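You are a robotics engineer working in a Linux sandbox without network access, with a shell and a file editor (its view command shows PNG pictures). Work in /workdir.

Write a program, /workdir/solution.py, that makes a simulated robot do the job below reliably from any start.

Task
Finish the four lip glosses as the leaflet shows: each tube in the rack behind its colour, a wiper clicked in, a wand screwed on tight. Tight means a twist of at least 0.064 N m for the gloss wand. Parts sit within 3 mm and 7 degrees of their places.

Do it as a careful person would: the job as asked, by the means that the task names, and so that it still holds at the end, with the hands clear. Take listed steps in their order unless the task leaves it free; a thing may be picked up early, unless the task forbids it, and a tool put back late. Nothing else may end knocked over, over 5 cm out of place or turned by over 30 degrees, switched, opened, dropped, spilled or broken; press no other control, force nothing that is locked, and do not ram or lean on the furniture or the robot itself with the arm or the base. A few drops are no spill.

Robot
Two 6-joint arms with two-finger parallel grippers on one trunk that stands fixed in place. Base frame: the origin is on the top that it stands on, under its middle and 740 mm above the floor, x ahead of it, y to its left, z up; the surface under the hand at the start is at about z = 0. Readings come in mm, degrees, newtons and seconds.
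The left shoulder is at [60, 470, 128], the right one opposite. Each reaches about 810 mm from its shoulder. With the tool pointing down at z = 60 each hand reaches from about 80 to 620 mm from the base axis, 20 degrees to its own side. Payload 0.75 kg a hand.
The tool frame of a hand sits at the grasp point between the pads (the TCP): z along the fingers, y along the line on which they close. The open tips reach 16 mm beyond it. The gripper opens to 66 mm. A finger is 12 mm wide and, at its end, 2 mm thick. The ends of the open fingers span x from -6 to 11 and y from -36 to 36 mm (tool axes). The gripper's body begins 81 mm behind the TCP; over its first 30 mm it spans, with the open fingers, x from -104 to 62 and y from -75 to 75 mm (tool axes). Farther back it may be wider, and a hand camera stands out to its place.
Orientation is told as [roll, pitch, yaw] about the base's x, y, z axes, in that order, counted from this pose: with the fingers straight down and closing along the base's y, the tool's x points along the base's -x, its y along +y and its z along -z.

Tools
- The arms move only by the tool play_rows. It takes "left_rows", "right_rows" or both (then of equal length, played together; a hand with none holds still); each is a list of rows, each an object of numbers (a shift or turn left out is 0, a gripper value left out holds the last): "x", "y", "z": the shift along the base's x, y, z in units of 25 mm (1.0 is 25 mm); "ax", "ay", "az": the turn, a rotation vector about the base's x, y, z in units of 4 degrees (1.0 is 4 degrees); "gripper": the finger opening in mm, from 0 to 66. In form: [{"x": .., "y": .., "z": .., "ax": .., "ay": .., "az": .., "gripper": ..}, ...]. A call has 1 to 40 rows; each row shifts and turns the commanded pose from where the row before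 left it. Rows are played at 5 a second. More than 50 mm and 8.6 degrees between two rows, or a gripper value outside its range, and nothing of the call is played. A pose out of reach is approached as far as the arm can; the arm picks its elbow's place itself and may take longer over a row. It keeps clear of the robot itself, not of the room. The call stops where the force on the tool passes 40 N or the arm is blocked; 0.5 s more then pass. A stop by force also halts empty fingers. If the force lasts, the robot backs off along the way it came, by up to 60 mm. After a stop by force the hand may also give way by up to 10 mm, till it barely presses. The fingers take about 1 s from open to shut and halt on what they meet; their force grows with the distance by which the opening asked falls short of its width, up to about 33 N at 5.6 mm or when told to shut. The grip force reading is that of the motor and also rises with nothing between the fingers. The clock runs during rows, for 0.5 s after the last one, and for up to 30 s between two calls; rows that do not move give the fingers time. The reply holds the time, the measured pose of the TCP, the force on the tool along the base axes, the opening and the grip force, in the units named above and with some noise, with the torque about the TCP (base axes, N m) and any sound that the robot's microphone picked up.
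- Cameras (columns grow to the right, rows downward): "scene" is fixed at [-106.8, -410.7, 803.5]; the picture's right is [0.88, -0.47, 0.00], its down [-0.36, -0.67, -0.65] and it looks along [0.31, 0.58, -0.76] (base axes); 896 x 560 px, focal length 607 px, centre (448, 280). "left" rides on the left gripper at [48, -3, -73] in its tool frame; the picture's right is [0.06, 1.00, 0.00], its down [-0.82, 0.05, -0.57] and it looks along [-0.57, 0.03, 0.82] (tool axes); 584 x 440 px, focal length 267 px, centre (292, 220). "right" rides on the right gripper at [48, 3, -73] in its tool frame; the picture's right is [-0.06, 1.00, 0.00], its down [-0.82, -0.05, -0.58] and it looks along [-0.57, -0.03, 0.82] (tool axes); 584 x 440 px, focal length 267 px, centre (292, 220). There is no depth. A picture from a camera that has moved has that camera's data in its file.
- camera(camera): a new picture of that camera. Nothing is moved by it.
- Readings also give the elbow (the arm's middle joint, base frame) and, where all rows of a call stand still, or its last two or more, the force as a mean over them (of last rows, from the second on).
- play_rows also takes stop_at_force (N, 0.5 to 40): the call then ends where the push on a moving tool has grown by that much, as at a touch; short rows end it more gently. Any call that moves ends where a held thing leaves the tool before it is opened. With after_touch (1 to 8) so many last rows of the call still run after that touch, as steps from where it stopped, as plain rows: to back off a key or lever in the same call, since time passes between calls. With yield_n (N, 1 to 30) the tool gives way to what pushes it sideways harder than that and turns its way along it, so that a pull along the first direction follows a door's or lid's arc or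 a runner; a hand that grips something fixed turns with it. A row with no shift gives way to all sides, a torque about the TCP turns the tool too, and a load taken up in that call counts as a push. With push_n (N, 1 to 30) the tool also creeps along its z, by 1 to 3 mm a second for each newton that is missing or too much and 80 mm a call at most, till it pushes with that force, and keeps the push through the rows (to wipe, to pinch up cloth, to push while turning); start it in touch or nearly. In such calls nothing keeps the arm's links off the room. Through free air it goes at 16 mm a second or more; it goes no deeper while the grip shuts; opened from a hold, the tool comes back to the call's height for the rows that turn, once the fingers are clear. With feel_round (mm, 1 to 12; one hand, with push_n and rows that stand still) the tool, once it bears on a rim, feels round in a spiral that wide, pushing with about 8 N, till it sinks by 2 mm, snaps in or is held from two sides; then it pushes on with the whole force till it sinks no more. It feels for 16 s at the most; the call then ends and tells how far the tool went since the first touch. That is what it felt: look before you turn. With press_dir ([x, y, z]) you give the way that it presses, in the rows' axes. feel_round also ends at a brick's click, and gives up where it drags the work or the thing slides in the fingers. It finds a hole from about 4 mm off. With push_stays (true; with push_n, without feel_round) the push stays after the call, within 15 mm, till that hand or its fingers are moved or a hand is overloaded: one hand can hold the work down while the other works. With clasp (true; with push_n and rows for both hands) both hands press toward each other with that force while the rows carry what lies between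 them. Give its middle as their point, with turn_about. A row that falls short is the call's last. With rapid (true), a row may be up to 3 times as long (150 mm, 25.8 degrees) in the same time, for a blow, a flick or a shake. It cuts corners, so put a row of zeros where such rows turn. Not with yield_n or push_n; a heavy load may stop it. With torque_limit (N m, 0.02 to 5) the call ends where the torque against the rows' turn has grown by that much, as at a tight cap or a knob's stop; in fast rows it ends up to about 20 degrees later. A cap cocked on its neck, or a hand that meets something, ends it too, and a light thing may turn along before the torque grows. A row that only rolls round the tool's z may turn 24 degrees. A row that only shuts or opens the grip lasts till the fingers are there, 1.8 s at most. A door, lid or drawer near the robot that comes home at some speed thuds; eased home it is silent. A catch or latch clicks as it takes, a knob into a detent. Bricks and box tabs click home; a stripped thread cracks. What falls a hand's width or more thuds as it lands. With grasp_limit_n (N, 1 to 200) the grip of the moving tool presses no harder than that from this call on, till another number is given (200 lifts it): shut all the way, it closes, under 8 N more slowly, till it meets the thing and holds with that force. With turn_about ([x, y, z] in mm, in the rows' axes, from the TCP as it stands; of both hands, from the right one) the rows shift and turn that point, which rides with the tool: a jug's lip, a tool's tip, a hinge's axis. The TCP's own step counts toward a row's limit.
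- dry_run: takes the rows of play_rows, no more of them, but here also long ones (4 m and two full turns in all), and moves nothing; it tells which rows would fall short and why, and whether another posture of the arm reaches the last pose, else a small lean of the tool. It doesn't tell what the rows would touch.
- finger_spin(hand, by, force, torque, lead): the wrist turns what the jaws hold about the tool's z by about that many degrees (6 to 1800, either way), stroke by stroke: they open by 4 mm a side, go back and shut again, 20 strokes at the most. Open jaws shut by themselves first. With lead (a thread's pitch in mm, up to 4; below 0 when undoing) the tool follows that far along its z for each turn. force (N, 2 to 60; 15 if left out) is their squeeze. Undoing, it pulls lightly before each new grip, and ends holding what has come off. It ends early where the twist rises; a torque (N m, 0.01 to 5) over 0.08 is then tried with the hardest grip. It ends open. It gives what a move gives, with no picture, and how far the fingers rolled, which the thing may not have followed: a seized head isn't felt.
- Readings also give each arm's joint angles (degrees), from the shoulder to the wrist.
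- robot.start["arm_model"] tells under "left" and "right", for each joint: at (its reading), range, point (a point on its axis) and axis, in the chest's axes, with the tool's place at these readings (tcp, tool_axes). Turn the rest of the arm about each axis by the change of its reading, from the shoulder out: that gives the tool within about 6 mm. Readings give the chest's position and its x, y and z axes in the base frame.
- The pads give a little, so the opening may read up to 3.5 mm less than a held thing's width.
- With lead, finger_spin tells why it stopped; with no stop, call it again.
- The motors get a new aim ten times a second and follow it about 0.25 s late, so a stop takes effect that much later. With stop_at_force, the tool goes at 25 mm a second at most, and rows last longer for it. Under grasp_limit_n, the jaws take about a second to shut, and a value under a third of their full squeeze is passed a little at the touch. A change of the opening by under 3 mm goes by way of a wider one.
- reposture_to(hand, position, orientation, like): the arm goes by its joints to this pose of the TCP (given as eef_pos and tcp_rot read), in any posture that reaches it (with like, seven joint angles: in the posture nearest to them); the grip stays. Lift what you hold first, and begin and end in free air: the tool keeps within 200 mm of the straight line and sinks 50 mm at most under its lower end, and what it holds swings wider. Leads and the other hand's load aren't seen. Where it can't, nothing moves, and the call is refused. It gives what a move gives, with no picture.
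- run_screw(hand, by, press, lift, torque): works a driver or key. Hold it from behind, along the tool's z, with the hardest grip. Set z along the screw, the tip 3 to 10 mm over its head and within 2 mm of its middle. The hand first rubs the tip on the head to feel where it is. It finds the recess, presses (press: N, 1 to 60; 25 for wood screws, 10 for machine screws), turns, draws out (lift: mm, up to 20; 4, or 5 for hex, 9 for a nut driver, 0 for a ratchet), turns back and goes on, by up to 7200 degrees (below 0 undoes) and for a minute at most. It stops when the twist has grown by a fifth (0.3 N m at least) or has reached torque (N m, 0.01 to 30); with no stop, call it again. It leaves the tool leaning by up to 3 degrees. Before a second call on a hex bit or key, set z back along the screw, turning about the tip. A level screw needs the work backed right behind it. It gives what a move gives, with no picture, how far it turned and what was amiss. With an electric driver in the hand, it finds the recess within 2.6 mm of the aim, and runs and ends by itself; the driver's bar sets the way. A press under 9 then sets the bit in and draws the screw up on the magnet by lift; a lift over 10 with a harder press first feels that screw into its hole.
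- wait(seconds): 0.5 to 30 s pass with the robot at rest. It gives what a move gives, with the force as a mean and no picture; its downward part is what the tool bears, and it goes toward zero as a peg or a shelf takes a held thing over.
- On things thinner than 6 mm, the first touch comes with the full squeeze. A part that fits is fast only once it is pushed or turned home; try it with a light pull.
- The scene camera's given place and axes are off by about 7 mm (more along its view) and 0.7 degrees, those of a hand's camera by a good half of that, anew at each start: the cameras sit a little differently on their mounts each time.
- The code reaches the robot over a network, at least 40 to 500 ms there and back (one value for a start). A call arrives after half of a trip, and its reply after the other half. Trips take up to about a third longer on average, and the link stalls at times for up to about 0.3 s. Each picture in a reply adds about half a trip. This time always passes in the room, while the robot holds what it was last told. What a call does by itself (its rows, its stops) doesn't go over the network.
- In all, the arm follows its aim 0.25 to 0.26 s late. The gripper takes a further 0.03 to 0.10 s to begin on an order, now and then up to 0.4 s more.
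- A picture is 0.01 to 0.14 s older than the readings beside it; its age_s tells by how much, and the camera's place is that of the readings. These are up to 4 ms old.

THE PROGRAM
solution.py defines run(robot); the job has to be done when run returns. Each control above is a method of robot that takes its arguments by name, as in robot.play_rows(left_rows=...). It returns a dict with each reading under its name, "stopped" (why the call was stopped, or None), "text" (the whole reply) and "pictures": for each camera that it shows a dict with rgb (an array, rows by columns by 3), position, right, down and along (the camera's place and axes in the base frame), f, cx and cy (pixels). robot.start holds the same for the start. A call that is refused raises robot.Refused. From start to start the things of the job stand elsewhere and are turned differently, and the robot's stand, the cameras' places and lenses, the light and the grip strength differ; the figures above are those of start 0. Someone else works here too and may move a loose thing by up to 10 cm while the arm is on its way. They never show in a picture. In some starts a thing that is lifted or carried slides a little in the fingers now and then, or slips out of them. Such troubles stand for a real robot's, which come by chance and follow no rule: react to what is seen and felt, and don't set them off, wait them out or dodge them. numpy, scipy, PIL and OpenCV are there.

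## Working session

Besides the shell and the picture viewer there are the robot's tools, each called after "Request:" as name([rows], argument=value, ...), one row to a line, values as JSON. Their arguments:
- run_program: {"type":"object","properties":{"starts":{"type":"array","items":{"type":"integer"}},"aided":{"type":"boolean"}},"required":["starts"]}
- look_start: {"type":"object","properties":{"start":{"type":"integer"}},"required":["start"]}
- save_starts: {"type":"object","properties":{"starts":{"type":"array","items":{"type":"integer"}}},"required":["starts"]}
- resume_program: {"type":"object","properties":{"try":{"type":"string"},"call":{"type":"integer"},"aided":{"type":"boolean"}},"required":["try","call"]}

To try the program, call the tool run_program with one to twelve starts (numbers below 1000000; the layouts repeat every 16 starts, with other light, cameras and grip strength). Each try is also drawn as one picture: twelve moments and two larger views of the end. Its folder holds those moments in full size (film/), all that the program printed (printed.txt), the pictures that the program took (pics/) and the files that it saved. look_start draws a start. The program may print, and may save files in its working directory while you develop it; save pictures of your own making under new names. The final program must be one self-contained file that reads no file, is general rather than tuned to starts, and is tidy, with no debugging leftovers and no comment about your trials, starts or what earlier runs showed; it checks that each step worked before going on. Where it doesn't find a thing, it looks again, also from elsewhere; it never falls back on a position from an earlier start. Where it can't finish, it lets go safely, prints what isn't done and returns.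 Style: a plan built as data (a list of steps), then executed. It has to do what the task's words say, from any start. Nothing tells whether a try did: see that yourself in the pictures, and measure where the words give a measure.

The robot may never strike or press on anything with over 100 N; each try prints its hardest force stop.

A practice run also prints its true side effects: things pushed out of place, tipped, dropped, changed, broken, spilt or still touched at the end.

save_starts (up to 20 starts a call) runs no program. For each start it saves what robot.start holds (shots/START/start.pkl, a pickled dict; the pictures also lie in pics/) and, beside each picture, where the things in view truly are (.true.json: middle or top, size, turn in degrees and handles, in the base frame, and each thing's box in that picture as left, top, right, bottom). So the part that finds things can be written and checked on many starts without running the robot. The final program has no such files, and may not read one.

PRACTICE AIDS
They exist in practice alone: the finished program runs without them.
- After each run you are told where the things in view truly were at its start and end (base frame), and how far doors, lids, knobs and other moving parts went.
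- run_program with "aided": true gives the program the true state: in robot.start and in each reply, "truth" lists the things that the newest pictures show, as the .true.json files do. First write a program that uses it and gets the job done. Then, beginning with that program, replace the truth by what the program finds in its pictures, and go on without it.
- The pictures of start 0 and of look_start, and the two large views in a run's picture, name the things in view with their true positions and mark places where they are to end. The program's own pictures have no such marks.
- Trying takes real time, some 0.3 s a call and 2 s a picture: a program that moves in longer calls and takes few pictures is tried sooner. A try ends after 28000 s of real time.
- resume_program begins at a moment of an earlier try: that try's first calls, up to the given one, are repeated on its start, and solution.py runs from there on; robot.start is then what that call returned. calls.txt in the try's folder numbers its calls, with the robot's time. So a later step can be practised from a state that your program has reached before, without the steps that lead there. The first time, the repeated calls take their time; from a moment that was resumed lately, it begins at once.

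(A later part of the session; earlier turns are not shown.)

View /tmp/s.png

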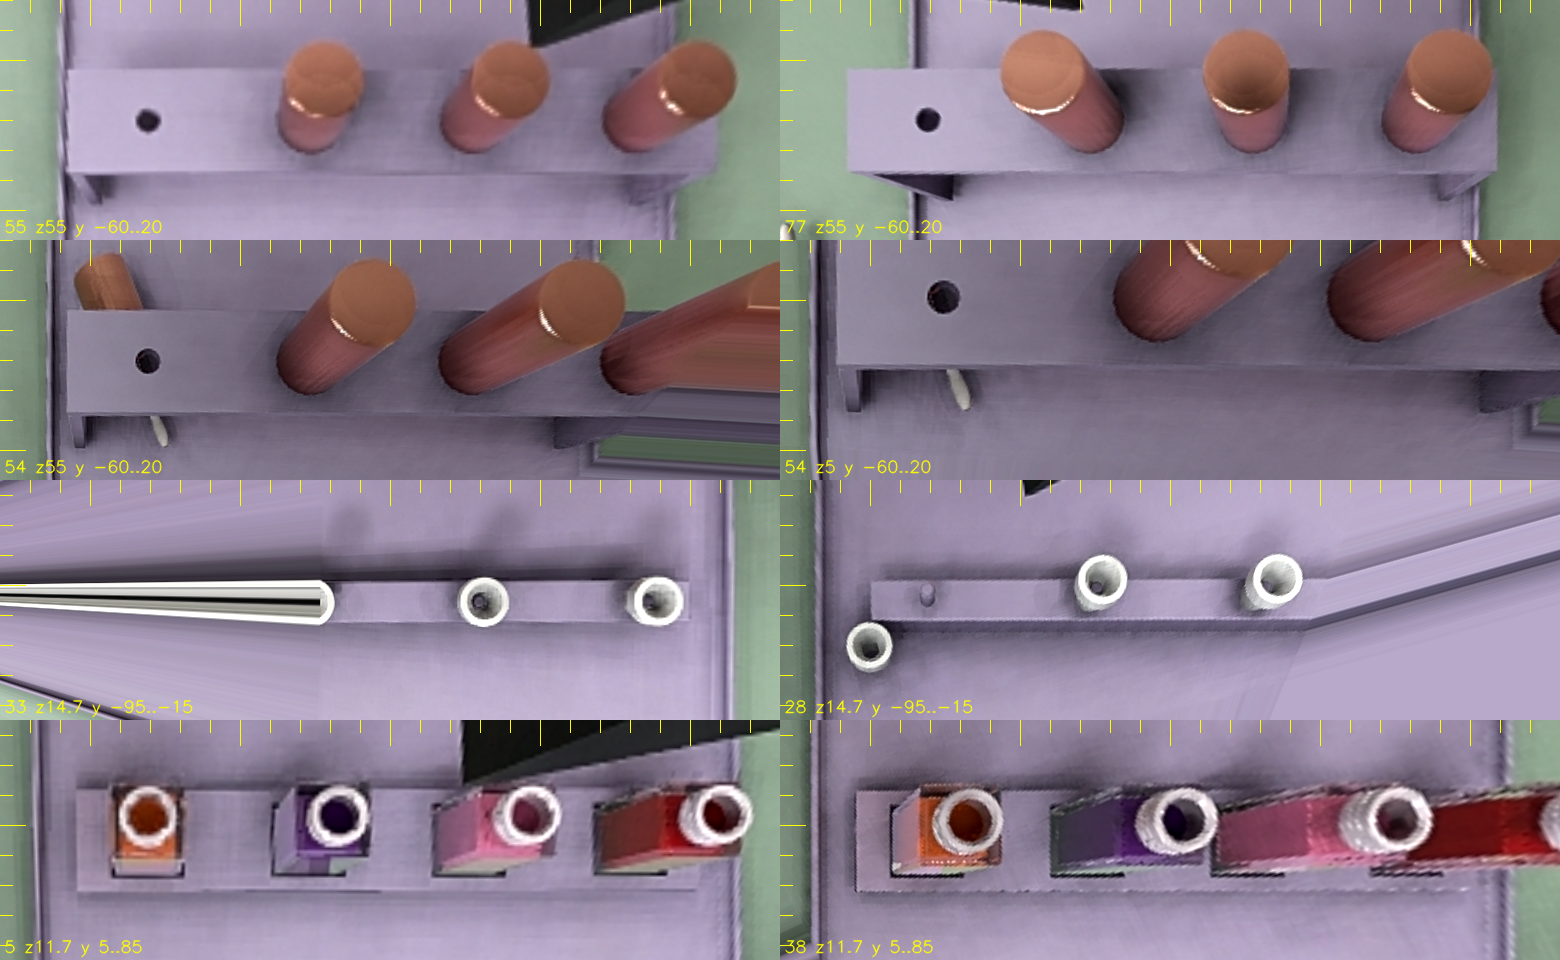

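```bash
cd /workdir; ls; ls dev src runs | head -120; cat src/10_base.py src/20_arm.py
```

```text
dev
pics
runs
shots
solution.py
src
start0
dev:
__pycache__
build.py
crop.py
e1.py
e2.py
e3.py
e4.py
geo.py
gloss.py
kin.py
lay.py
lib0.py
rack0.py
rec.py
rp.py
sheet.py
t1.py
t2.py
t3.py
t4.py
t5.py
t6.py
t7.py
t8.py
t9.py
vw.py

runs:
002_start1
003_start0
004_start0
005_start3
005_start7
006_start3
006_start7
007_start3
008_start3
009_start15
010_start3
011_start3
011_start8
012_start0
012_start1
012_start11
012_start12
012_start14
012_start2
012_start4
012_start7
013_start11
013_start14
014_start11
014_start14
015_start11

src:
10_base.py
20_arm.py
30_view.py
40_calibration.py
50_find.py
"""Assemble four lip glosses: tubes into the rack, wipers into the tubes, wands screwed on.

Lengths are in mm, angles in degrees, places in the robot's base frame.
"""
import copy
import itertools

import cv2
import numpy as np
from scipy.spatial.transform import Rotation

UP = np.array([0.0, 0.0, 1.0])
FINGERS_DOWN = np.diag([-1.0, 1.0, -1.0])


class Trouble(Exception):
    """A step did not work out; the text tells what was seen or felt."""


# ---------------------------------------------------------------- geometry

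def turn(vector):
    return Rotation.from_rotvec(np.array(vector, float), degrees=True).as_matrix()


def turn_of(matrix):
    return Rotation.from_matrix(matrix).as_rotvec(degrees=True)


def about_z(angle):
    return turn([0, 0, angle])


def norm(vector):
    return np.linalg.norm(vector, axis=-1)


def unit(vector):
    return vector / (norm(vector)[..., None] + 1e-12)


def heading(vector):
    return np.degrees(np.arctan2(vector[1], vector[0]))


def wrap(angle, period=360.0):
    return (angle + period / 2) % period - period / 2


def angle_between(a, b):
    return np.degrees(np.arccos(np.clip(unit(a) @ unit(b), -1, 1)))


def swing(a, b):
    """The shortest turn that takes the direction a to the direction b."""
    axis = np.cross(a, b)
    if norm(axis) < 1e-9:
        axis = np.cross(a, [0.6, 0.8, 0.0])
    return turn(unit(axis) * angle_between(a, b))


def at_height(point, z):
    return np.array([point[0], point[1], z], float)


def hand_axes(facing, lean=0.0):
    """Tool axes with the camera looking toward `facing` and the fingers leaning that way."""
    return about_z(facing) @ turn([0, -lean, 0]) @ FINGERS_DOWN


class Pose:
    """A place and a set of axes."""

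    def __init__(self, place, axes=None):
        self.place = np.array(place, float)
        self.axes = np.eye(3) if axes is None else np.array(axes, float)

    def __matmul__(self, other):
        return Pose(self.outer(other.place), self.axes @ other.axes)

    @property
    def axis(self):
        return self.axes[:, 2]

    def inverse(self):
        return Pose(-self.place @ self.axes, self.axes.T)

    def outer(self, points):
        return np.asarray(points, float) @ self.axes.T + self.place

    def inner(self, points):
        return (np.asarray(points, float) - self.place) @ self.axes

    def shifted(self, shift):
        return Pose(self.place + shift, self.axes)

    def nudged(self, change):
        return Pose(self.place + change[:3], turn(change[3:]) @ self.axes)

    def change_to(self, other):
        return np.r_[other.place - self.place, turn_of(other.axes @ self.axes.T)]
# ---------------------------------------------------------------- arms

JOINTS = [0, 1, 3, 4, 5, 6]
LAG = np.array([0.24, 0.44, 0.36, 0.12, 0.04, 0.14])      # by which a joint trails its command
MOUNTS = {"left": Pose([48, -2.87, -73], turn([-28.11, -26.48, 83.59])),
          "right": Pose([48, 2.87, -73], turn([-26.86, -28.55, 90.17]))}
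OFFSET, SAG, BASE, LENS = slice(0, 6), slice(6, 8), slice(8, 10), slice(10, 16)
SPREAD = np.array([3, 3, 3, 3, 3, 3, 0.25, 0.25, 0.5, 0.5, 4, 4, 4, 0.4, 0.4, 0.4])
OPEN = 66.0


class Chain:
    """The kinematics of one arm."""

    def __init__(self, model, chest):
        self.rest = np.array(model["at"])[JOINTS]
        self.limits = np.array(model["range"])[JOINTS]
        self.points = np.array(model["point"])[JOINTS] + chest
        self.axes = unit(np.array(model["axis"])[JOINTS])
        self.cross = np.cross(np.eye(3), self.axes[:, None])
        tool_axes = Rotation.from_matrix(np.array(model["tool_axes"]).T).as_matrix()
        self.tool = Pose(np.array(model["tcp"]) + chest, tool_axes)

    def forward(self, q):
        """Tool place, tool axes, joint points and joint axes, for one posture or a stack of them."""
        angles = np.radians(q - self.rest)[..., None, None]
        turns = np.eye(3) + np.sin(angles) * self.cross + (1 - np.cos(angles)) * (self.cross @ self.cross)
        frame = np.broadcast_to(np.eye(3), turns.shape[:-3] + (3, 3))
        shift, points, axes = 0.0, [], []
        for j in range(6):
            points.append(frame @ self.points[j] + shift)
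            axes.append(frame @ self.axes[j])
            frame = frame @ turns[..., j, :, :]
            shift = points[-1] - frame @ self.points[j]
        return frame @ self.tool.place + shift, frame @ self.tool.axes, np.stack(points, -2), np.stack(axes, -2)

    def pose(self, q):
        return Pose(*self.forward(q)[:2])

    def jacobian(self, q, point=(0, 0, 0)):
        """The tool's pose, and how a point that rides on it shifts and turns with each joint."""
        place, frame, points, axes = self.forward(q)
        shifts = np.radians(np.cross(axes, place + frame @ np.array(point, float) - points))
        return Pose(place, frame), np.vstack([shifts.T, axes.T])

    def inverse(self, goal, q):
        """The joint angles near q that reach the goal, or None."""
        weight = np.array([1, 1, 1, 4, 4, 4.0])
        for _ in range(40):
            pose, jacobian = self.jacobian(q)
            error, jacobian = pose.change_to(goal) * weight, jacobian * weight[:, None]
            if np.abs(error).max() < 2e-3:
                return q
            step = np.linalg.solve(jacobian.T @ jacobian + 1e-3 * np.eye(6), jacobian.T @ error)
            q = q + step / max(1, np.abs(step).max() / 25)
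        return None

    def posture(self, goal):
        """The elbow-up, unflipped posture for a tool pose, or None if it is out of range."""
        length = norm(self.tool.place - self.points[4])
        wrist = goal.place - length * goal.axis
        shoulder = self.points[1]
        upper, fore = norm(self.points[2] - shoulder), norm(self.points[4] - self.points[2])
        if not 200 < norm(wrist - shoulder) < upper + fore - 3:
            return None
        sense = self.axes[0, 2]
        waist = sense * heading(wrist - shoulder)
        roll = wrap(waist - sense * heading(np.cross(goal.axes[:, 1], UP)))
        q = self.inverse(goal, np.array([waist, 10, 70, 0, 90, roll]))
        if q is None:
            return None
        q = wrap(q)
        if q[4] < 0:
            q = wrap(q * [1, 1, 1, 1, -1, 1] + [0, 0, 0, 180, 0, 180])
        return q if np.all((q > self.limits[:, 0] + 5) & (q < self.limits[:, 1] - 5)) else None


class Arm:
    """One arm: where it truly is, given its readings and the calibration, and how to move it."""

    def __init__(self, robot, name):
        self.robot, self.name = robot, name
        self.side = 1 if name == "left" else -1
        self.chain = Chain(robot.start["arm_model"][name], np.array(robot.start["chest position"]).round())
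        self.shoulder = self.chain.points[1]
        self.errors = np.zeros(len(SPREAD))
        self.lead = np.zeros(6)
        self.mat_colours = []
        self.read(robot.start)
        self.picture_bias = self.tool_in(robot.start["pictures"][name]).place - self.reading.place

    def read(self, reply):
        self.reply = reply
        angles = Rotation.from_euler("xyz", reply[self.name + "_tcp_rot"], degrees=True)
        self.reading = Pose(reply[self.name + "_eef_pos"], angles.as_matrix() @ FINGERS_DOWN)
        joints = np.array(reply[self.name + "_joint angles"])[JOINTS]
        exact = self.chain.inverse(self.reading, joints)
        self.q = joints if exact is None else exact
        self.width = reply[self.name + "_width"]
        self.force = np.array(reply[self.name + "_contact_force"])

    def tool_in(self, picture):
        axes = Rotation.from_matrix(np.array([picture["right"], picture["down"], picture["along"]]).T)
        return Pose(picture["position"], axes.as_matrix()) @ MOUNTS[self.name].inverse()

    def look(self):
        picture = self.robot.camera(camera=self.name)["pictures"][self.name]
        q = self.chain.inverse(self.tool_in(picture).shifted(-self.picture_bias), self.q)
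        return View(self, self.q if q is None else q, picture)

    def joint_errors(self, q, errors):
        """What the joints truly have beyond their readings: fixed offsets and a sag under weight."""
        points = self.chain.forward(q)[2]
        outward = unit((points[..., 4, :] - points[..., 1, :]) * [1, 1, 0])[..., None, :]
        levers = ((points[..., 5:6, :] - points[..., 1:3, :]) * outward).sum(-1) / 400
        sag = np.zeros(np.shape(q))
        sag[..., 1:3] = errors[SAG] * levers
        return errors[OFFSET] + sag

    def tool_at(self, q, errors):
        place, axes = self.chain.forward(q + self.joint_errors(q, errors))[:2]
        return place + np.r_[errors[BASE], 0], axes

    def mount(self, errors=None):
        return MOUNTS[self.name].nudged((self.errors if errors is None else errors)[LENS])

    def pose(self, q=None):
        return Pose(*self.tool_at(self.q if q is None else q, self.errors))

    def joints_for(self, goal, near=None):
        """The readings at which the tool is truly at the goal, or None if it is out of reach."""
        goal = goal.shifted(-np.r_[self.errors[BASE], 0])
        if near is None:
            q = self.chain.posture(goal)
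        else:
            q = self.chain.inverse(goal, near + self.errors[OFFSET])
        return None if q is None else q - self.joint_errors(q - self.errors[OFFSET], self.errors)

    def call(self, control, **arguments):
        reply = getattr(self.robot, control)(**arguments)
        self.read(reply)
        return reply

    def play(self, path, width=None, **options):
        """Lead the joints along a path of readings, each commanded ahead by its lag. Tells why it stopped."""
        start, last, lead = self.q, self.q, self.lead
        command, first, rows = self.chain.pose(start + lead), start + lead, []
        for q in path:
            lead = np.where(np.abs(q - last) > 0.02, np.sign(q - last) * LAG, np.clip(lead, -0.6 * LAG, 0.6 * LAG))
            target = self.chain.pose(q + lead)
            change = command.change_to(target)
            pieces = int(max(norm(change[:3]) / 48, norm(change[3:]) / 8.4)) + 1
            row = dict(zip(("x", "y", "z", "ax", "ay", "az"), (change / [25, 25, 25, 4, 4, 4] / pieces).tolist()))
            if width is not None:
                row["gripper"] = float(width)
            rows += [row] * pieces
            command, last = target, q
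        rows.append({"x": 0.0})
        for i in range(0, len(rows), 40):
            stopped = self.call("play_rows", **{self.name + "_rows": rows[i:i + 40]}, **options)["stopped"]
            if stopped:
                self.lead = np.zeros(6)
                return stopped
        moved = ((self.q - start) * np.sign(lead) > 0.3) & (np.abs(lead) == LAG)
        self.lead = np.where(moved, lead, np.clip(last + lead - self.q, -LAG, LAG))
        return None

    def line(self, goal, step=40.0):
        """A path that takes the tool straight to the goal, easing in and out."""
        end = self.joints_for(goal)
        if end is None:
            raise Trouble(f"the {self.name} arm does not reach {goal.place.round()}")
        start = self.pose().place
        count = int(max(norm(goal.place - start) / step, np.abs(end - self.q).max() / 7) * 1.3) + 2
        path = []
        for t in np.linspace(0, 1, count + 1)[1:]:
            share = (t + t * t * (3 - 2 * t)) / 2
            between = self.q + share * (end - self.q)
            pose = Pose(start + share * (goal.place - start), self.pose(between).axes)
            q = self.joints_for(pose, between)
            path.append(between if q is None else q)
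        return path

    def go(self, goal, step=40.0, **options):
        stopped = self.play(self.line(goal, step), **options)
        if stopped:
            raise Trouble(f"the {self.name} arm was stopped on its way: {stopped}")

    def miss(self, goal, point):
        pose = self.pose()
        return np.r_[goal.outer(point) - pose.outer(point), pose.change_to(goal)[3:]]

    def settle(self, goal, point=(0, 0, 0), across=0.5, height=0.7, angle=1.2, tries=8, **options):
        """Work a point of the tool onto its goal, by the readings. Tells what is left, in tolerances."""
        tolerance = np.array([across, height, angle])

        def left():
            miss = self.miss(goal, point)
            return (np.array([norm(miss[:2]), abs(miss[2]), norm(miss[3:])]) / tolerance).max()

        for _ in range(tries):
            if left() < 1:
                break
            exact = self.joints_for(goal, self.q)
            if exact is None:
                raise Trouble(f"the {self.name} arm does not reach {goal.place.round()}")
            step, miss = exact - self.q, self.miss(goal, point)
            if norm(miss[:3]) < 2.5 and norm(miss[3:]) < angle:
                step = self.trim(miss, point, np.repeat(tolerance, [2, 1, 3]))
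            count = int(max(norm(miss[:3]) / 6, np.abs(step).max() / 4)) + 1
            stopped = self.play(self.q + np.linspace(0, 1, count + 1)[1:, None] * step, **options)
            if stopped:
                raise Trouble(f"the {self.name} arm was stopped while settling: {stopped}")
        return left()

    def trim(self, miss, point, tolerance):
        """The joint step for a last small miss: few joints, and none turned back without need."""
        jacobian = self.chain.jacobian(self.q + self.errors[OFFSET], point)[1] / tolerance[:, None]
        wanted, best = miss / tolerance, (np.inf, None)
        for used in list(itertools.product((False, True), repeat=6))[1:]:
            used, step = np.array(used), np.zeros(6)
            step[used] = np.linalg.lstsq(jacobian[:, used], wanted, rcond=None)[0]
            scatter = (0.03 + 0.06 * np.abs(np.sign(step) * LAG - self.lead)) * used
            cost = norm(jacobian @ step - wanted) ** 2 + ((jacobian * scatter) ** 2).sum()
            if cost < best[0]:
                best = (cost, step)
        return best[1]

    def grip(self, width, **options):
        self.call("play_rows", **{self.name + "_rows": [{"gripper": float(width)}, {"x": 0.0}]}, **options)
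        return self.width
```

```bash
cd /workdir; cat src/30_view.py src/40_calibration.py src/50_find.py
```

```text
# ---------------------------------------------------------------- pictures

MAT = np.array([116, 130, 116], np.float32)      # pictures are balanced to give the mat this colour


def light(rgb):
    return rgb[..., 1]


def dark(rgb):
    return -rgb[..., 1]


def green(rgb):
    return rgb[..., 1] - (rgb[..., 0] + rgb[..., 2]) / 2


def not_green(rgb):
    return -green(rgb)


def copper(rgb):
    return rgb[..., 0] - rgb[..., 2] + np.maximum(rgb[..., 1] - 200, 0)


def white(rgb):
    return 2 * rgb[..., 1] - rgb[..., 2]


def vivid(rgb):
    return np.maximum(rgb[..., 0], rgb[..., 2]) - rgb[..., 1]


def share(channel, rgb):
    """A colour channel as a share of the brightness, so that shade does not change it."""
    return channel(rgb) / (rgb.max(-1) + 15)


def ring(radius, *heights):
    angles = np.linspace(0, 2 * np.pi, 32, endpoint=False)
    return np.array([[radius * np.cos(a), radius * np.sin(a), z] for z in heights for a in angles])


def box(xs, ys, zs):
    return np.array(list(itertools.product(xs, ys, zs)), float)


def finger(width, side, back):
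    """Corners of a finger in tool axes, from its tip to `back` mm behind it."""
    tip = np.array([[8.3, -0.17, 16.07], [-1.38, -0.17, 16.07], [8.3, 1.91, 16.07], [-1.38, 1.91, 16.07]])
    taper = np.array([[0.202, 0.1, -1], [-0.359, 0.1, -1], [0.202, 0.434, -1], [-0.359, 0.434, -1]])
    return (np.vstack([tip, tip + back * taper]) + [0, width / 2, 0]) * [1, side, 1]


class View:
    """A picture of a hand's camera, with the joint readings at which it was taken."""

    def __init__(self, arm, q, picture):
        self.arm, self.q, self.width = arm, q, arm.width
        self.focal, self.middle = picture["f"], np.array([picture["cx"], picture["cy"]]) - 0.5
        rgb = picture["rgb"].astype(np.float32)
        few = rgb[::4, ::4].reshape(-1, 3)
        mat = few[(share(green, few) > 0.035) & (light(few) > 60)]
        if len(mat) > 500:
            arm.mat_colours.append(np.median(mat, 0))
        glare = np.clip((rgb.min(-1, keepdims=True) - 215) / 40, 0, 1)
        self.rgb = rgb * (MAT / np.median(arm.mat_colours or [MAT], 0)).astype(np.float32) * (1 - glare) + 255 * glare
        self.errors = None
        self.aim()

    def aim(self):
        """Bring the camera's pose, and what the fingers hide, up to date with the calibration."""
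        if self.errors is self.arm.errors:
            return
        self.errors, self.tool = self.arm.errors, self.arm.pose(self.q)
        self.camera = self.tool @ self.arm.mount()
        self.hidden = np.zeros(self.rgb.shape[:2], np.uint8)
        for side in (1, -1):
            knuckle = box((-45, 19), side * (self.width / 2 + np.array([8, 90])), (-30, -45))
            for solid in (finger(self.width, side, 66), knuckle):
                self.hidden |= self.silhouette(self.tool.outer(solid))
        self.hidden = cv2.dilate(self.hidden, np.ones((7, 7)))

    def pixels(self, points):
        seen = self.camera.inner(points)
        return seen[..., :2] / np.maximum(seen[..., 2:], 5) * self.focal + self.middle

    def rays(self, pixels):
        slopes = (np.asarray(pixels, float) - self.middle) / self.focal
        return unit(np.concatenate([slopes, np.ones_like(slopes[..., :1])], -1) @ self.camera.axes.T)

    def hit(self, pixels, z):
        """Where the rays through these pixels meet the level z."""
        rays = self.rays(pixels)
        return self.camera.place + rays * (z - self.camera.place[2]) / np.minimum(rays[..., 2:], -0.05)

    def sample(self, pixels, image=None):
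        image = self.rgb if image is None else image
        grid = np.reshape(pixels, (-1, np.shape(pixels)[-2], 2)).astype(np.float32)
        values = cv2.remap(image, grid, None, cv2.INTER_LINEAR, borderMode=cv2.BORDER_REPLICATE)
        return values.reshape(np.shape(pixels)[:-1] + image.shape[2:])

    def shows(self, pixels, margin=3, fingers=True):
        inside = np.all((pixels > margin) & (pixels < np.array(self.rgb.shape[1::-1]) - 1 - margin), -1)
        return inside & (self.sample(pixels, self.hidden) == 0) if fingers else inside

    def silhouette(self, points):
        hull = cv2.convexHull(np.clip(self.pixels(points) * 16, -1e5, 1e5).round().astype(np.int32))
        return cv2.fillConvexPoly(np.zeros(self.rgb.shape[:2], np.uint8), hull, 1, shift=4)

    def outline(self, points):
        """Points round the outline of a convex solid, and the outward directions there in the picture."""
        pixels = self.pixels(points)
        first = cv2.convexHull(pixels.astype(np.float32), returnPoints=False)[:, 0]
        second = np.roll(first, -1)
        sides = pixels[second] - pixels[first]
        ends = np.r_[0, np.cumsum(norm(sides))]
        marks = np.linspace(0, ends[-1], int(np.clip(ends[-1] / 2.5, 16, 120)), endpoint=False)
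        side, part = np.divmod(np.interp(marks, ends, np.arange(len(ends))), 1)
        side = side.astype(int) % len(first)
        along = points[first][side] + part[:, None] * (points[second] - points[first])[side]
        return along, unit(sides[side]) @ [[0, -1], [1, 0]]

    def edges(self, pixels, normals, channel, reach):
        """Seek, along each normal, the step by which the channel falls outward. Gives offsets and sizes."""
        offsets = np.arange(-reach - 1.5, reach + 1.6, 0.5)
        lines = pixels[:, None] + normals[:, None] * offsets[:, None]
        beside = (normals @ [[0, 0.8], [-0.8, 0]])[:, None]
        profile = channel(self.sample(lines - beside) + self.sample(lines) + self.sample(lines + beside)) / 3
        fall = profile[:, :-2] - profile[:, 2:]
        fall = cv2.GaussianBlur(fall, (5, 1), 1.0)
        before, here, after = fall[:, :-2], fall[:, 1:-1], fall[:, 2:]
        peaks = here * (here >= before) * (here >= after) * np.exp(-(offsets[2:-2] / (1.2 * reach)) ** 2)
        best = np.arange(len(pixels)), peaks.argmax(1)
        bend = np.minimum(before - 2 * here + after, -1e-6)[best]
        offset = offsets[2:-2][best[1]] + 0.25 * np.clip((before - after)[best] / bend, -2, 2)
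        return offset, np.where(peaks[best] > 0, here[best], 0)

    def trace(self, shape, pose, reach, fingers=True):
        """Match a shape's outlines with edges. Gives its points, their edges' pixels, normals, and a count."""
        pieces = []
        for solid, channel in shape:
            if np.ptp(solid[:, 2]) > 0 or unit(self.camera.place - pose.place) @ pose.axis > 0.2:
                points, normals = self.outline(pose.outer(solid))
                pieces.append((points, self.pixels(points), normals, channel))
        found, count = [np.zeros((0, 7))], 0
        for points, pixels, normals, channel in pieces:
            shown = self.shows(pixels, fingers=fingers)
            for _, rim, outward, other in pieces:
                if other is channel and rim is not pixels:
                    shown &= ((pixels[:, None] - rim) * outward).sum(-1).max(1) > 1
            offset, size = self.edges(pixels, normals, channel, reach)
            good = shown & (size > 1.5)
            found.append(np.c_[pose.inner(points), pixels + normals * offset[:, None], normals][good])
            count += shown.sum()
        return *np.split(np.vstack(found), [3, 5], axis=1), count


def fit(views, shape, guess, spread, reaches=(6, 4, 2.5, 2), fingers=True):
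    """Fit a shape's pose to pictures. `spread` tells how far it may shift and turn in its own axes.

    Gives the pose and the share of the outline that lies on edges.
    """
    spread, change, pose = np.array(spread, float), np.zeros(6), guess
    for reach in reaches:
        traces = [view.trace(shape, pose, reach, fingers) for view in views]
        for _ in range(3):
            misses, slopes = [], []
            for view, (points, pixels, normals, _) in zip(views, traces):
                seen = view.camera.inner(pose.outer(points))
                across = (normals * seen[:, :2]).sum(1) / seen[:, 2]
                push = np.c_[normals, -across] * view.focal / seen[:, 2:] @ view.camera.axes.T @ guess.axes
                lever = points @ pose.axes.T @ guess.axes
                slopes.append(np.c_[push, np.radians(np.cross(lever, push))] * spread)
                misses.append(((pixels - view.middle) * normals).sum(1) - across * view.focal)
            misses, slopes = np.concatenate(misses), np.vstack(slopes)
            weighted = slopes.T / (1 + (misses * 3 / reach) ** 2)
            change += np.linalg.solve(weighted @ slopes + np.eye(6), weighted @ misses - change)
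            pose = guess @ Pose((change * spread)[:3], turn((change * spread)[3:]))
    return pose, np.exp(-misses ** 2 / 1.5).sum() / max(sum(trace[3] for trace in traces), 12)
# ---------------------------------------------------------------- calibration

class Calibration:
    """Learns each arm's joint offsets and camera mount from what the cameras see of things at rest.

    A sighting ties points of a body to pixels. A body keeps one placement (x, y, turn) for as long
    as nothing touches it and the sightings agree; the fingertips are points of the tool itself.
    """

    def __init__(self, arms):
        self.arms = arms
        self.postures = {arm: [] for arm in arms}
        self.rows = {arm: np.zeros((0, 10)) for arm in arms}
        self.placements = np.zeros((0, 3))
        self.resting = {}
        self.cost = 0.0

    def record(self, view, placement, points, pixels, normals, sigma):
        self.postures[view.arm].append(view.q)
        labels = np.tile([len(self.postures[view.arm]) - 1, placement, view.focal / sigma], (len(points), 1))
        rows = np.c_[labels, points, (pixels - view.middle) / view.focal, normals]
        self.rows[view.arm] = np.vstack([self.rows[view.arm], rows])

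    def see_fingers(self, views):
        """Sight the fingers' straight edges in the mean of some pictures: they tell how the camera sits."""
        view = copy.copy(views[-1])
        view.rgb = np.mean([each.rgb for each in views], 0)
        shape = [(finger(view.width, side, 22), dark) for side in (1, -1)]
        points, normals = map(np.vstack, zip(*(view.outline(view.tool.outer(solid)) for solid, _ in shape)))
        shifts = box(*[np.arange(-14, 14.1, 1.5)] * 2, np.arange(-18, 18.1, 3)) @ view.tool.axes.T
        pixels = view.pixels(points + shifts[:, None])
        inside, outside = (np.minimum(light(view.sample(pixels + step * normals)), 90) for step in (-3, 3))
        guess = view.tool.shifted(shifts[(outside - inside).sum(1).argmax()])
        pose, score = fit([view], shape, guess, [6, 6, 6, 0.4, 0.4, 0.4], (6, 4, 3, 2), False)
        points, pixels, normals, _ = view.trace(shape, pose, 2, False)
        good = (points[:, 2] > -5) & (norm(view.pixels(pose.outer(points)) - pixels) < 0.8)
        if score < 0.55:
            raise Trouble(f"the {view.arm.name} camera does not show its fingers clearly")
        self.record(view, -1, points[good], pixels[good], normals[good], 0.6)
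        self.solve()

    def see(self, view, body, pose, points, pixels, sigma=0.3):
        """Sight points of a body. It gets a new placement unless they agree with the one it has."""
        points, pixels = np.repeat(points, 2, 0), np.repeat(pixels, 2, 0)
        normals = np.tile(np.eye(2), (len(points) // 2, 1))
        before = [arm.errors for arm in self.arms], self.placements, self.rows[view.arm], self.cost
        if body in self.resting:
            self.record(view, self.resting[body], points, pixels, normals, sigma)
            if self.solve() < before[3] + 20 + 2.5 * len(points):
                return
            errors, self.placements, self.rows[view.arm], _ = before
            for arm, old in zip(self.arms, errors):
                arm.errors = old
        self.resting[body] = len(self.placements)
        self.placements = np.vstack([self.placements, [*pose.place[:2], heading(pose.axes[:, 0])]])
        self.record(view, self.resting[body], points, pixels, normals, sigma)
        self.solve()

    def touched(self):
        self.resting = {}

    def misses(self, arm, errors, placements):
        rows = self.rows[arm]
        posture, placement = rows[:, :2].astype(int).T
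        weight, points, slopes, normals = rows[:, 2], rows[:, 3:6], rows[:, 6:8], rows[:, 8:]
        x, y, angle = np.vstack([placements, np.zeros(3)])[placement].T
        flat = (points[:, 0] + 1j * points[:, 1]) * np.exp(1j * np.radians(angle))
        place, axes = arm.tool_at(np.array(self.postures[arm]), errors)
        outer = np.c_[flat.real + x, flat.imag + y, points[:, 2]] - place[posture]
        seen = arm.mount(errors).inner(np.where(placement[:, None] < 0, points, (outer[:, None] @ axes[posture])[:, 0]))
        return ((seen[:, :2] / seen[:, 2:] - slopes) * normals).sum(1) * weight

    def solve(self):
        """Gauss-Newton over both arms' errors and all placements. Gives the cost that is left."""
        count = len(SPREAD)
        first = count * len(self.arms)
        for _ in range(10):
            prior = np.r_[np.tile(SPREAD, len(self.arms)) ** -2.0, np.full(self.placements.size, 1e-6)]
            offsets = np.r_[np.concatenate([arm.errors for arm in self.arms]), np.zeros(self.placements.size)]
            matrix, pull, self.cost = np.diag(prior), -prior * offsets, prior @ offsets ** 2
            for i, arm in enumerate(self.arms):
                if not len(self.rows[arm]):
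                    continue
                misses = self.misses(arm, arm.errors, self.placements)
                slopes = np.zeros((len(misses), len(prior)))
                for j, step in enumerate(np.eye(count) * 1e-3):
                    slopes[:, i * count + j] = (self.misses(arm, arm.errors + step, self.placements) - misses) * 1e3
                placement = self.rows[arm][:, 1].astype(int)
                for j, step in enumerate(np.eye(3) * 1e-3):
                    slope = (self.misses(arm, arm.errors, self.placements + step) - misses) * 1e3
                    slopes[np.flatnonzero(placement >= 0), first + 3 * placement[placement >= 0] + j] = slope[placement >= 0]
                softness = np.sqrt(1 + misses ** 2 / 4)
                matrix, pull = matrix + slopes.T / softness @ slopes, pull - slopes.T / softness @ misses
                self.cost += 8 * (softness - 1).sum()
            step = np.linalg.solve(matrix, pull)
            for i, arm in enumerate(self.arms):
                arm.errors = arm.errors + step[i * count:(i + 1) * count]
            self.placements = self.placements + step[first:].reshape(-1, 3)
            if step @ pull < 0.05:
                break
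        return self.cost
# ---------------------------------------------------------------- finding things

COLOURS = {"pink": (1.0, 0.60, 0.80), "orange": (1.0, 0.58, 0.32), "red": (1.0, 0.24, 0.30), "purple": (0.80, 0.38, 1.0)}
WORK_RADIUS = 580.0
RACK_TOP = 27.0
RACK = box((-103.7, 103.7), (-30.75, 30.75), (0, RACK_TOP))
DOTS = np.array([[x, -18.2, RACK_TOP] for x in (-78, -26, 26, 78)])
POCKETS = DOTS + [0, 27, 0]
DOT = [(ring(8, 0), vivid)]


def colour_gaps(rgb):
    return norm(np.array(list(COLOURS.values())) - rgb / rgb.max())


def find_dots(view):
    """The coloured dots that a picture shows on the level of the rack's top: colour and pixel of each."""
    mask = share(vivid, cv2.GaussianBlur(view.rgb, (0, 0), 0.8)) > 0.22
    dots = []
    for contour in cv2.findContours(mask.astype(np.uint8), cv2.RETR_LIST, cv2.CHAIN_APPROX_NONE)[0]:
        pixels = contour[:, 0].astype(float)
        points = view.hit(pixels, RACK_TOP)
        radii = norm(points - points.mean(0))
        if len(pixels) < 14 or not 5.5 < radii.mean() < 11 or radii.std() > 0.16 * radii.mean():
            continue
        if norm(points.mean(0)) > WORK_RADIUS:
            continue
        pose, score = fit([view], DOT, Pose(points.mean(0)), [2, 2, 15, 0, 0, 0], (3, 2))
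        colours = view.sample(view.pixels(pose.outer(ring(4, 0))))
        gaps = colour_gaps(np.median(colours, 0))
        if score > 0.7 and gaps.min() < 0.3 and view.shows(pixels, 1).mean() > 0.85:
            dots.append((list(COLOURS)[gaps.argmin()], view.pixels(pose.place)))
    return dots


def lay_flat(model, points):
    """The pose on the table that takes the model's points to these, and the worst gap that is left."""
    a, b = ((each - each.mean(0))[:, :2] @ [1, 1j] for each in (model, points))
    axes = about_z(np.degrees(np.angle(np.vdot(a, b))))
    pose = Pose(at_height(points.mean(0) - axes @ model.mean(0), 0), axes)
    return pose, norm(pose.outer(model) - points).max()


def find_rack(view, order=None):
    """The rack's pose, its colours in order, and the dots that it was found by. None if it is not seen.

    Until the order is known, all four dots must show, and the pockets' side is told by the rack's body.
    """
    dots = find_dots(view)
    for count in (4, 3, 2) if order else (4,):
        best = None
        for chosen in itertools.combinations(dots, count):
            names, pixels = [name for name, _ in chosen], np.array([pixel for _, pixel in chosen])
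            if len(set(names)) < count:
                continue
            points = view.hit(pixels, RACK_TOP)
            along = np.argsort(norm(points - points[norm(points - points[0]).argmax()]))
            for colours in [order] if order else [[names[i] for i in way] for way in (along, along[::-1])]:
                model = DOTS[[colours.index(name) for name in names]]
                pose, gap = lay_flat(model, points)
                body = view.pixels(pose.outer(box(np.linspace(-100, 100, 21), (-28, 0, 26), (RACK_TOP,))))
                bare = share(green, view.sample(body))[view.shows(body)] > 0.05
                if gap < 3 + 0.07 * np.ptp(model[:, 0]) and len(bare) and bare.mean() < 0.4:
                    if best is None or bare.mean() + gap / 50 < best[0]:
                        best = bare.mean() + gap / 50, pose, colours, model, pixels
        if best:
            return best[1:]
    return None
```

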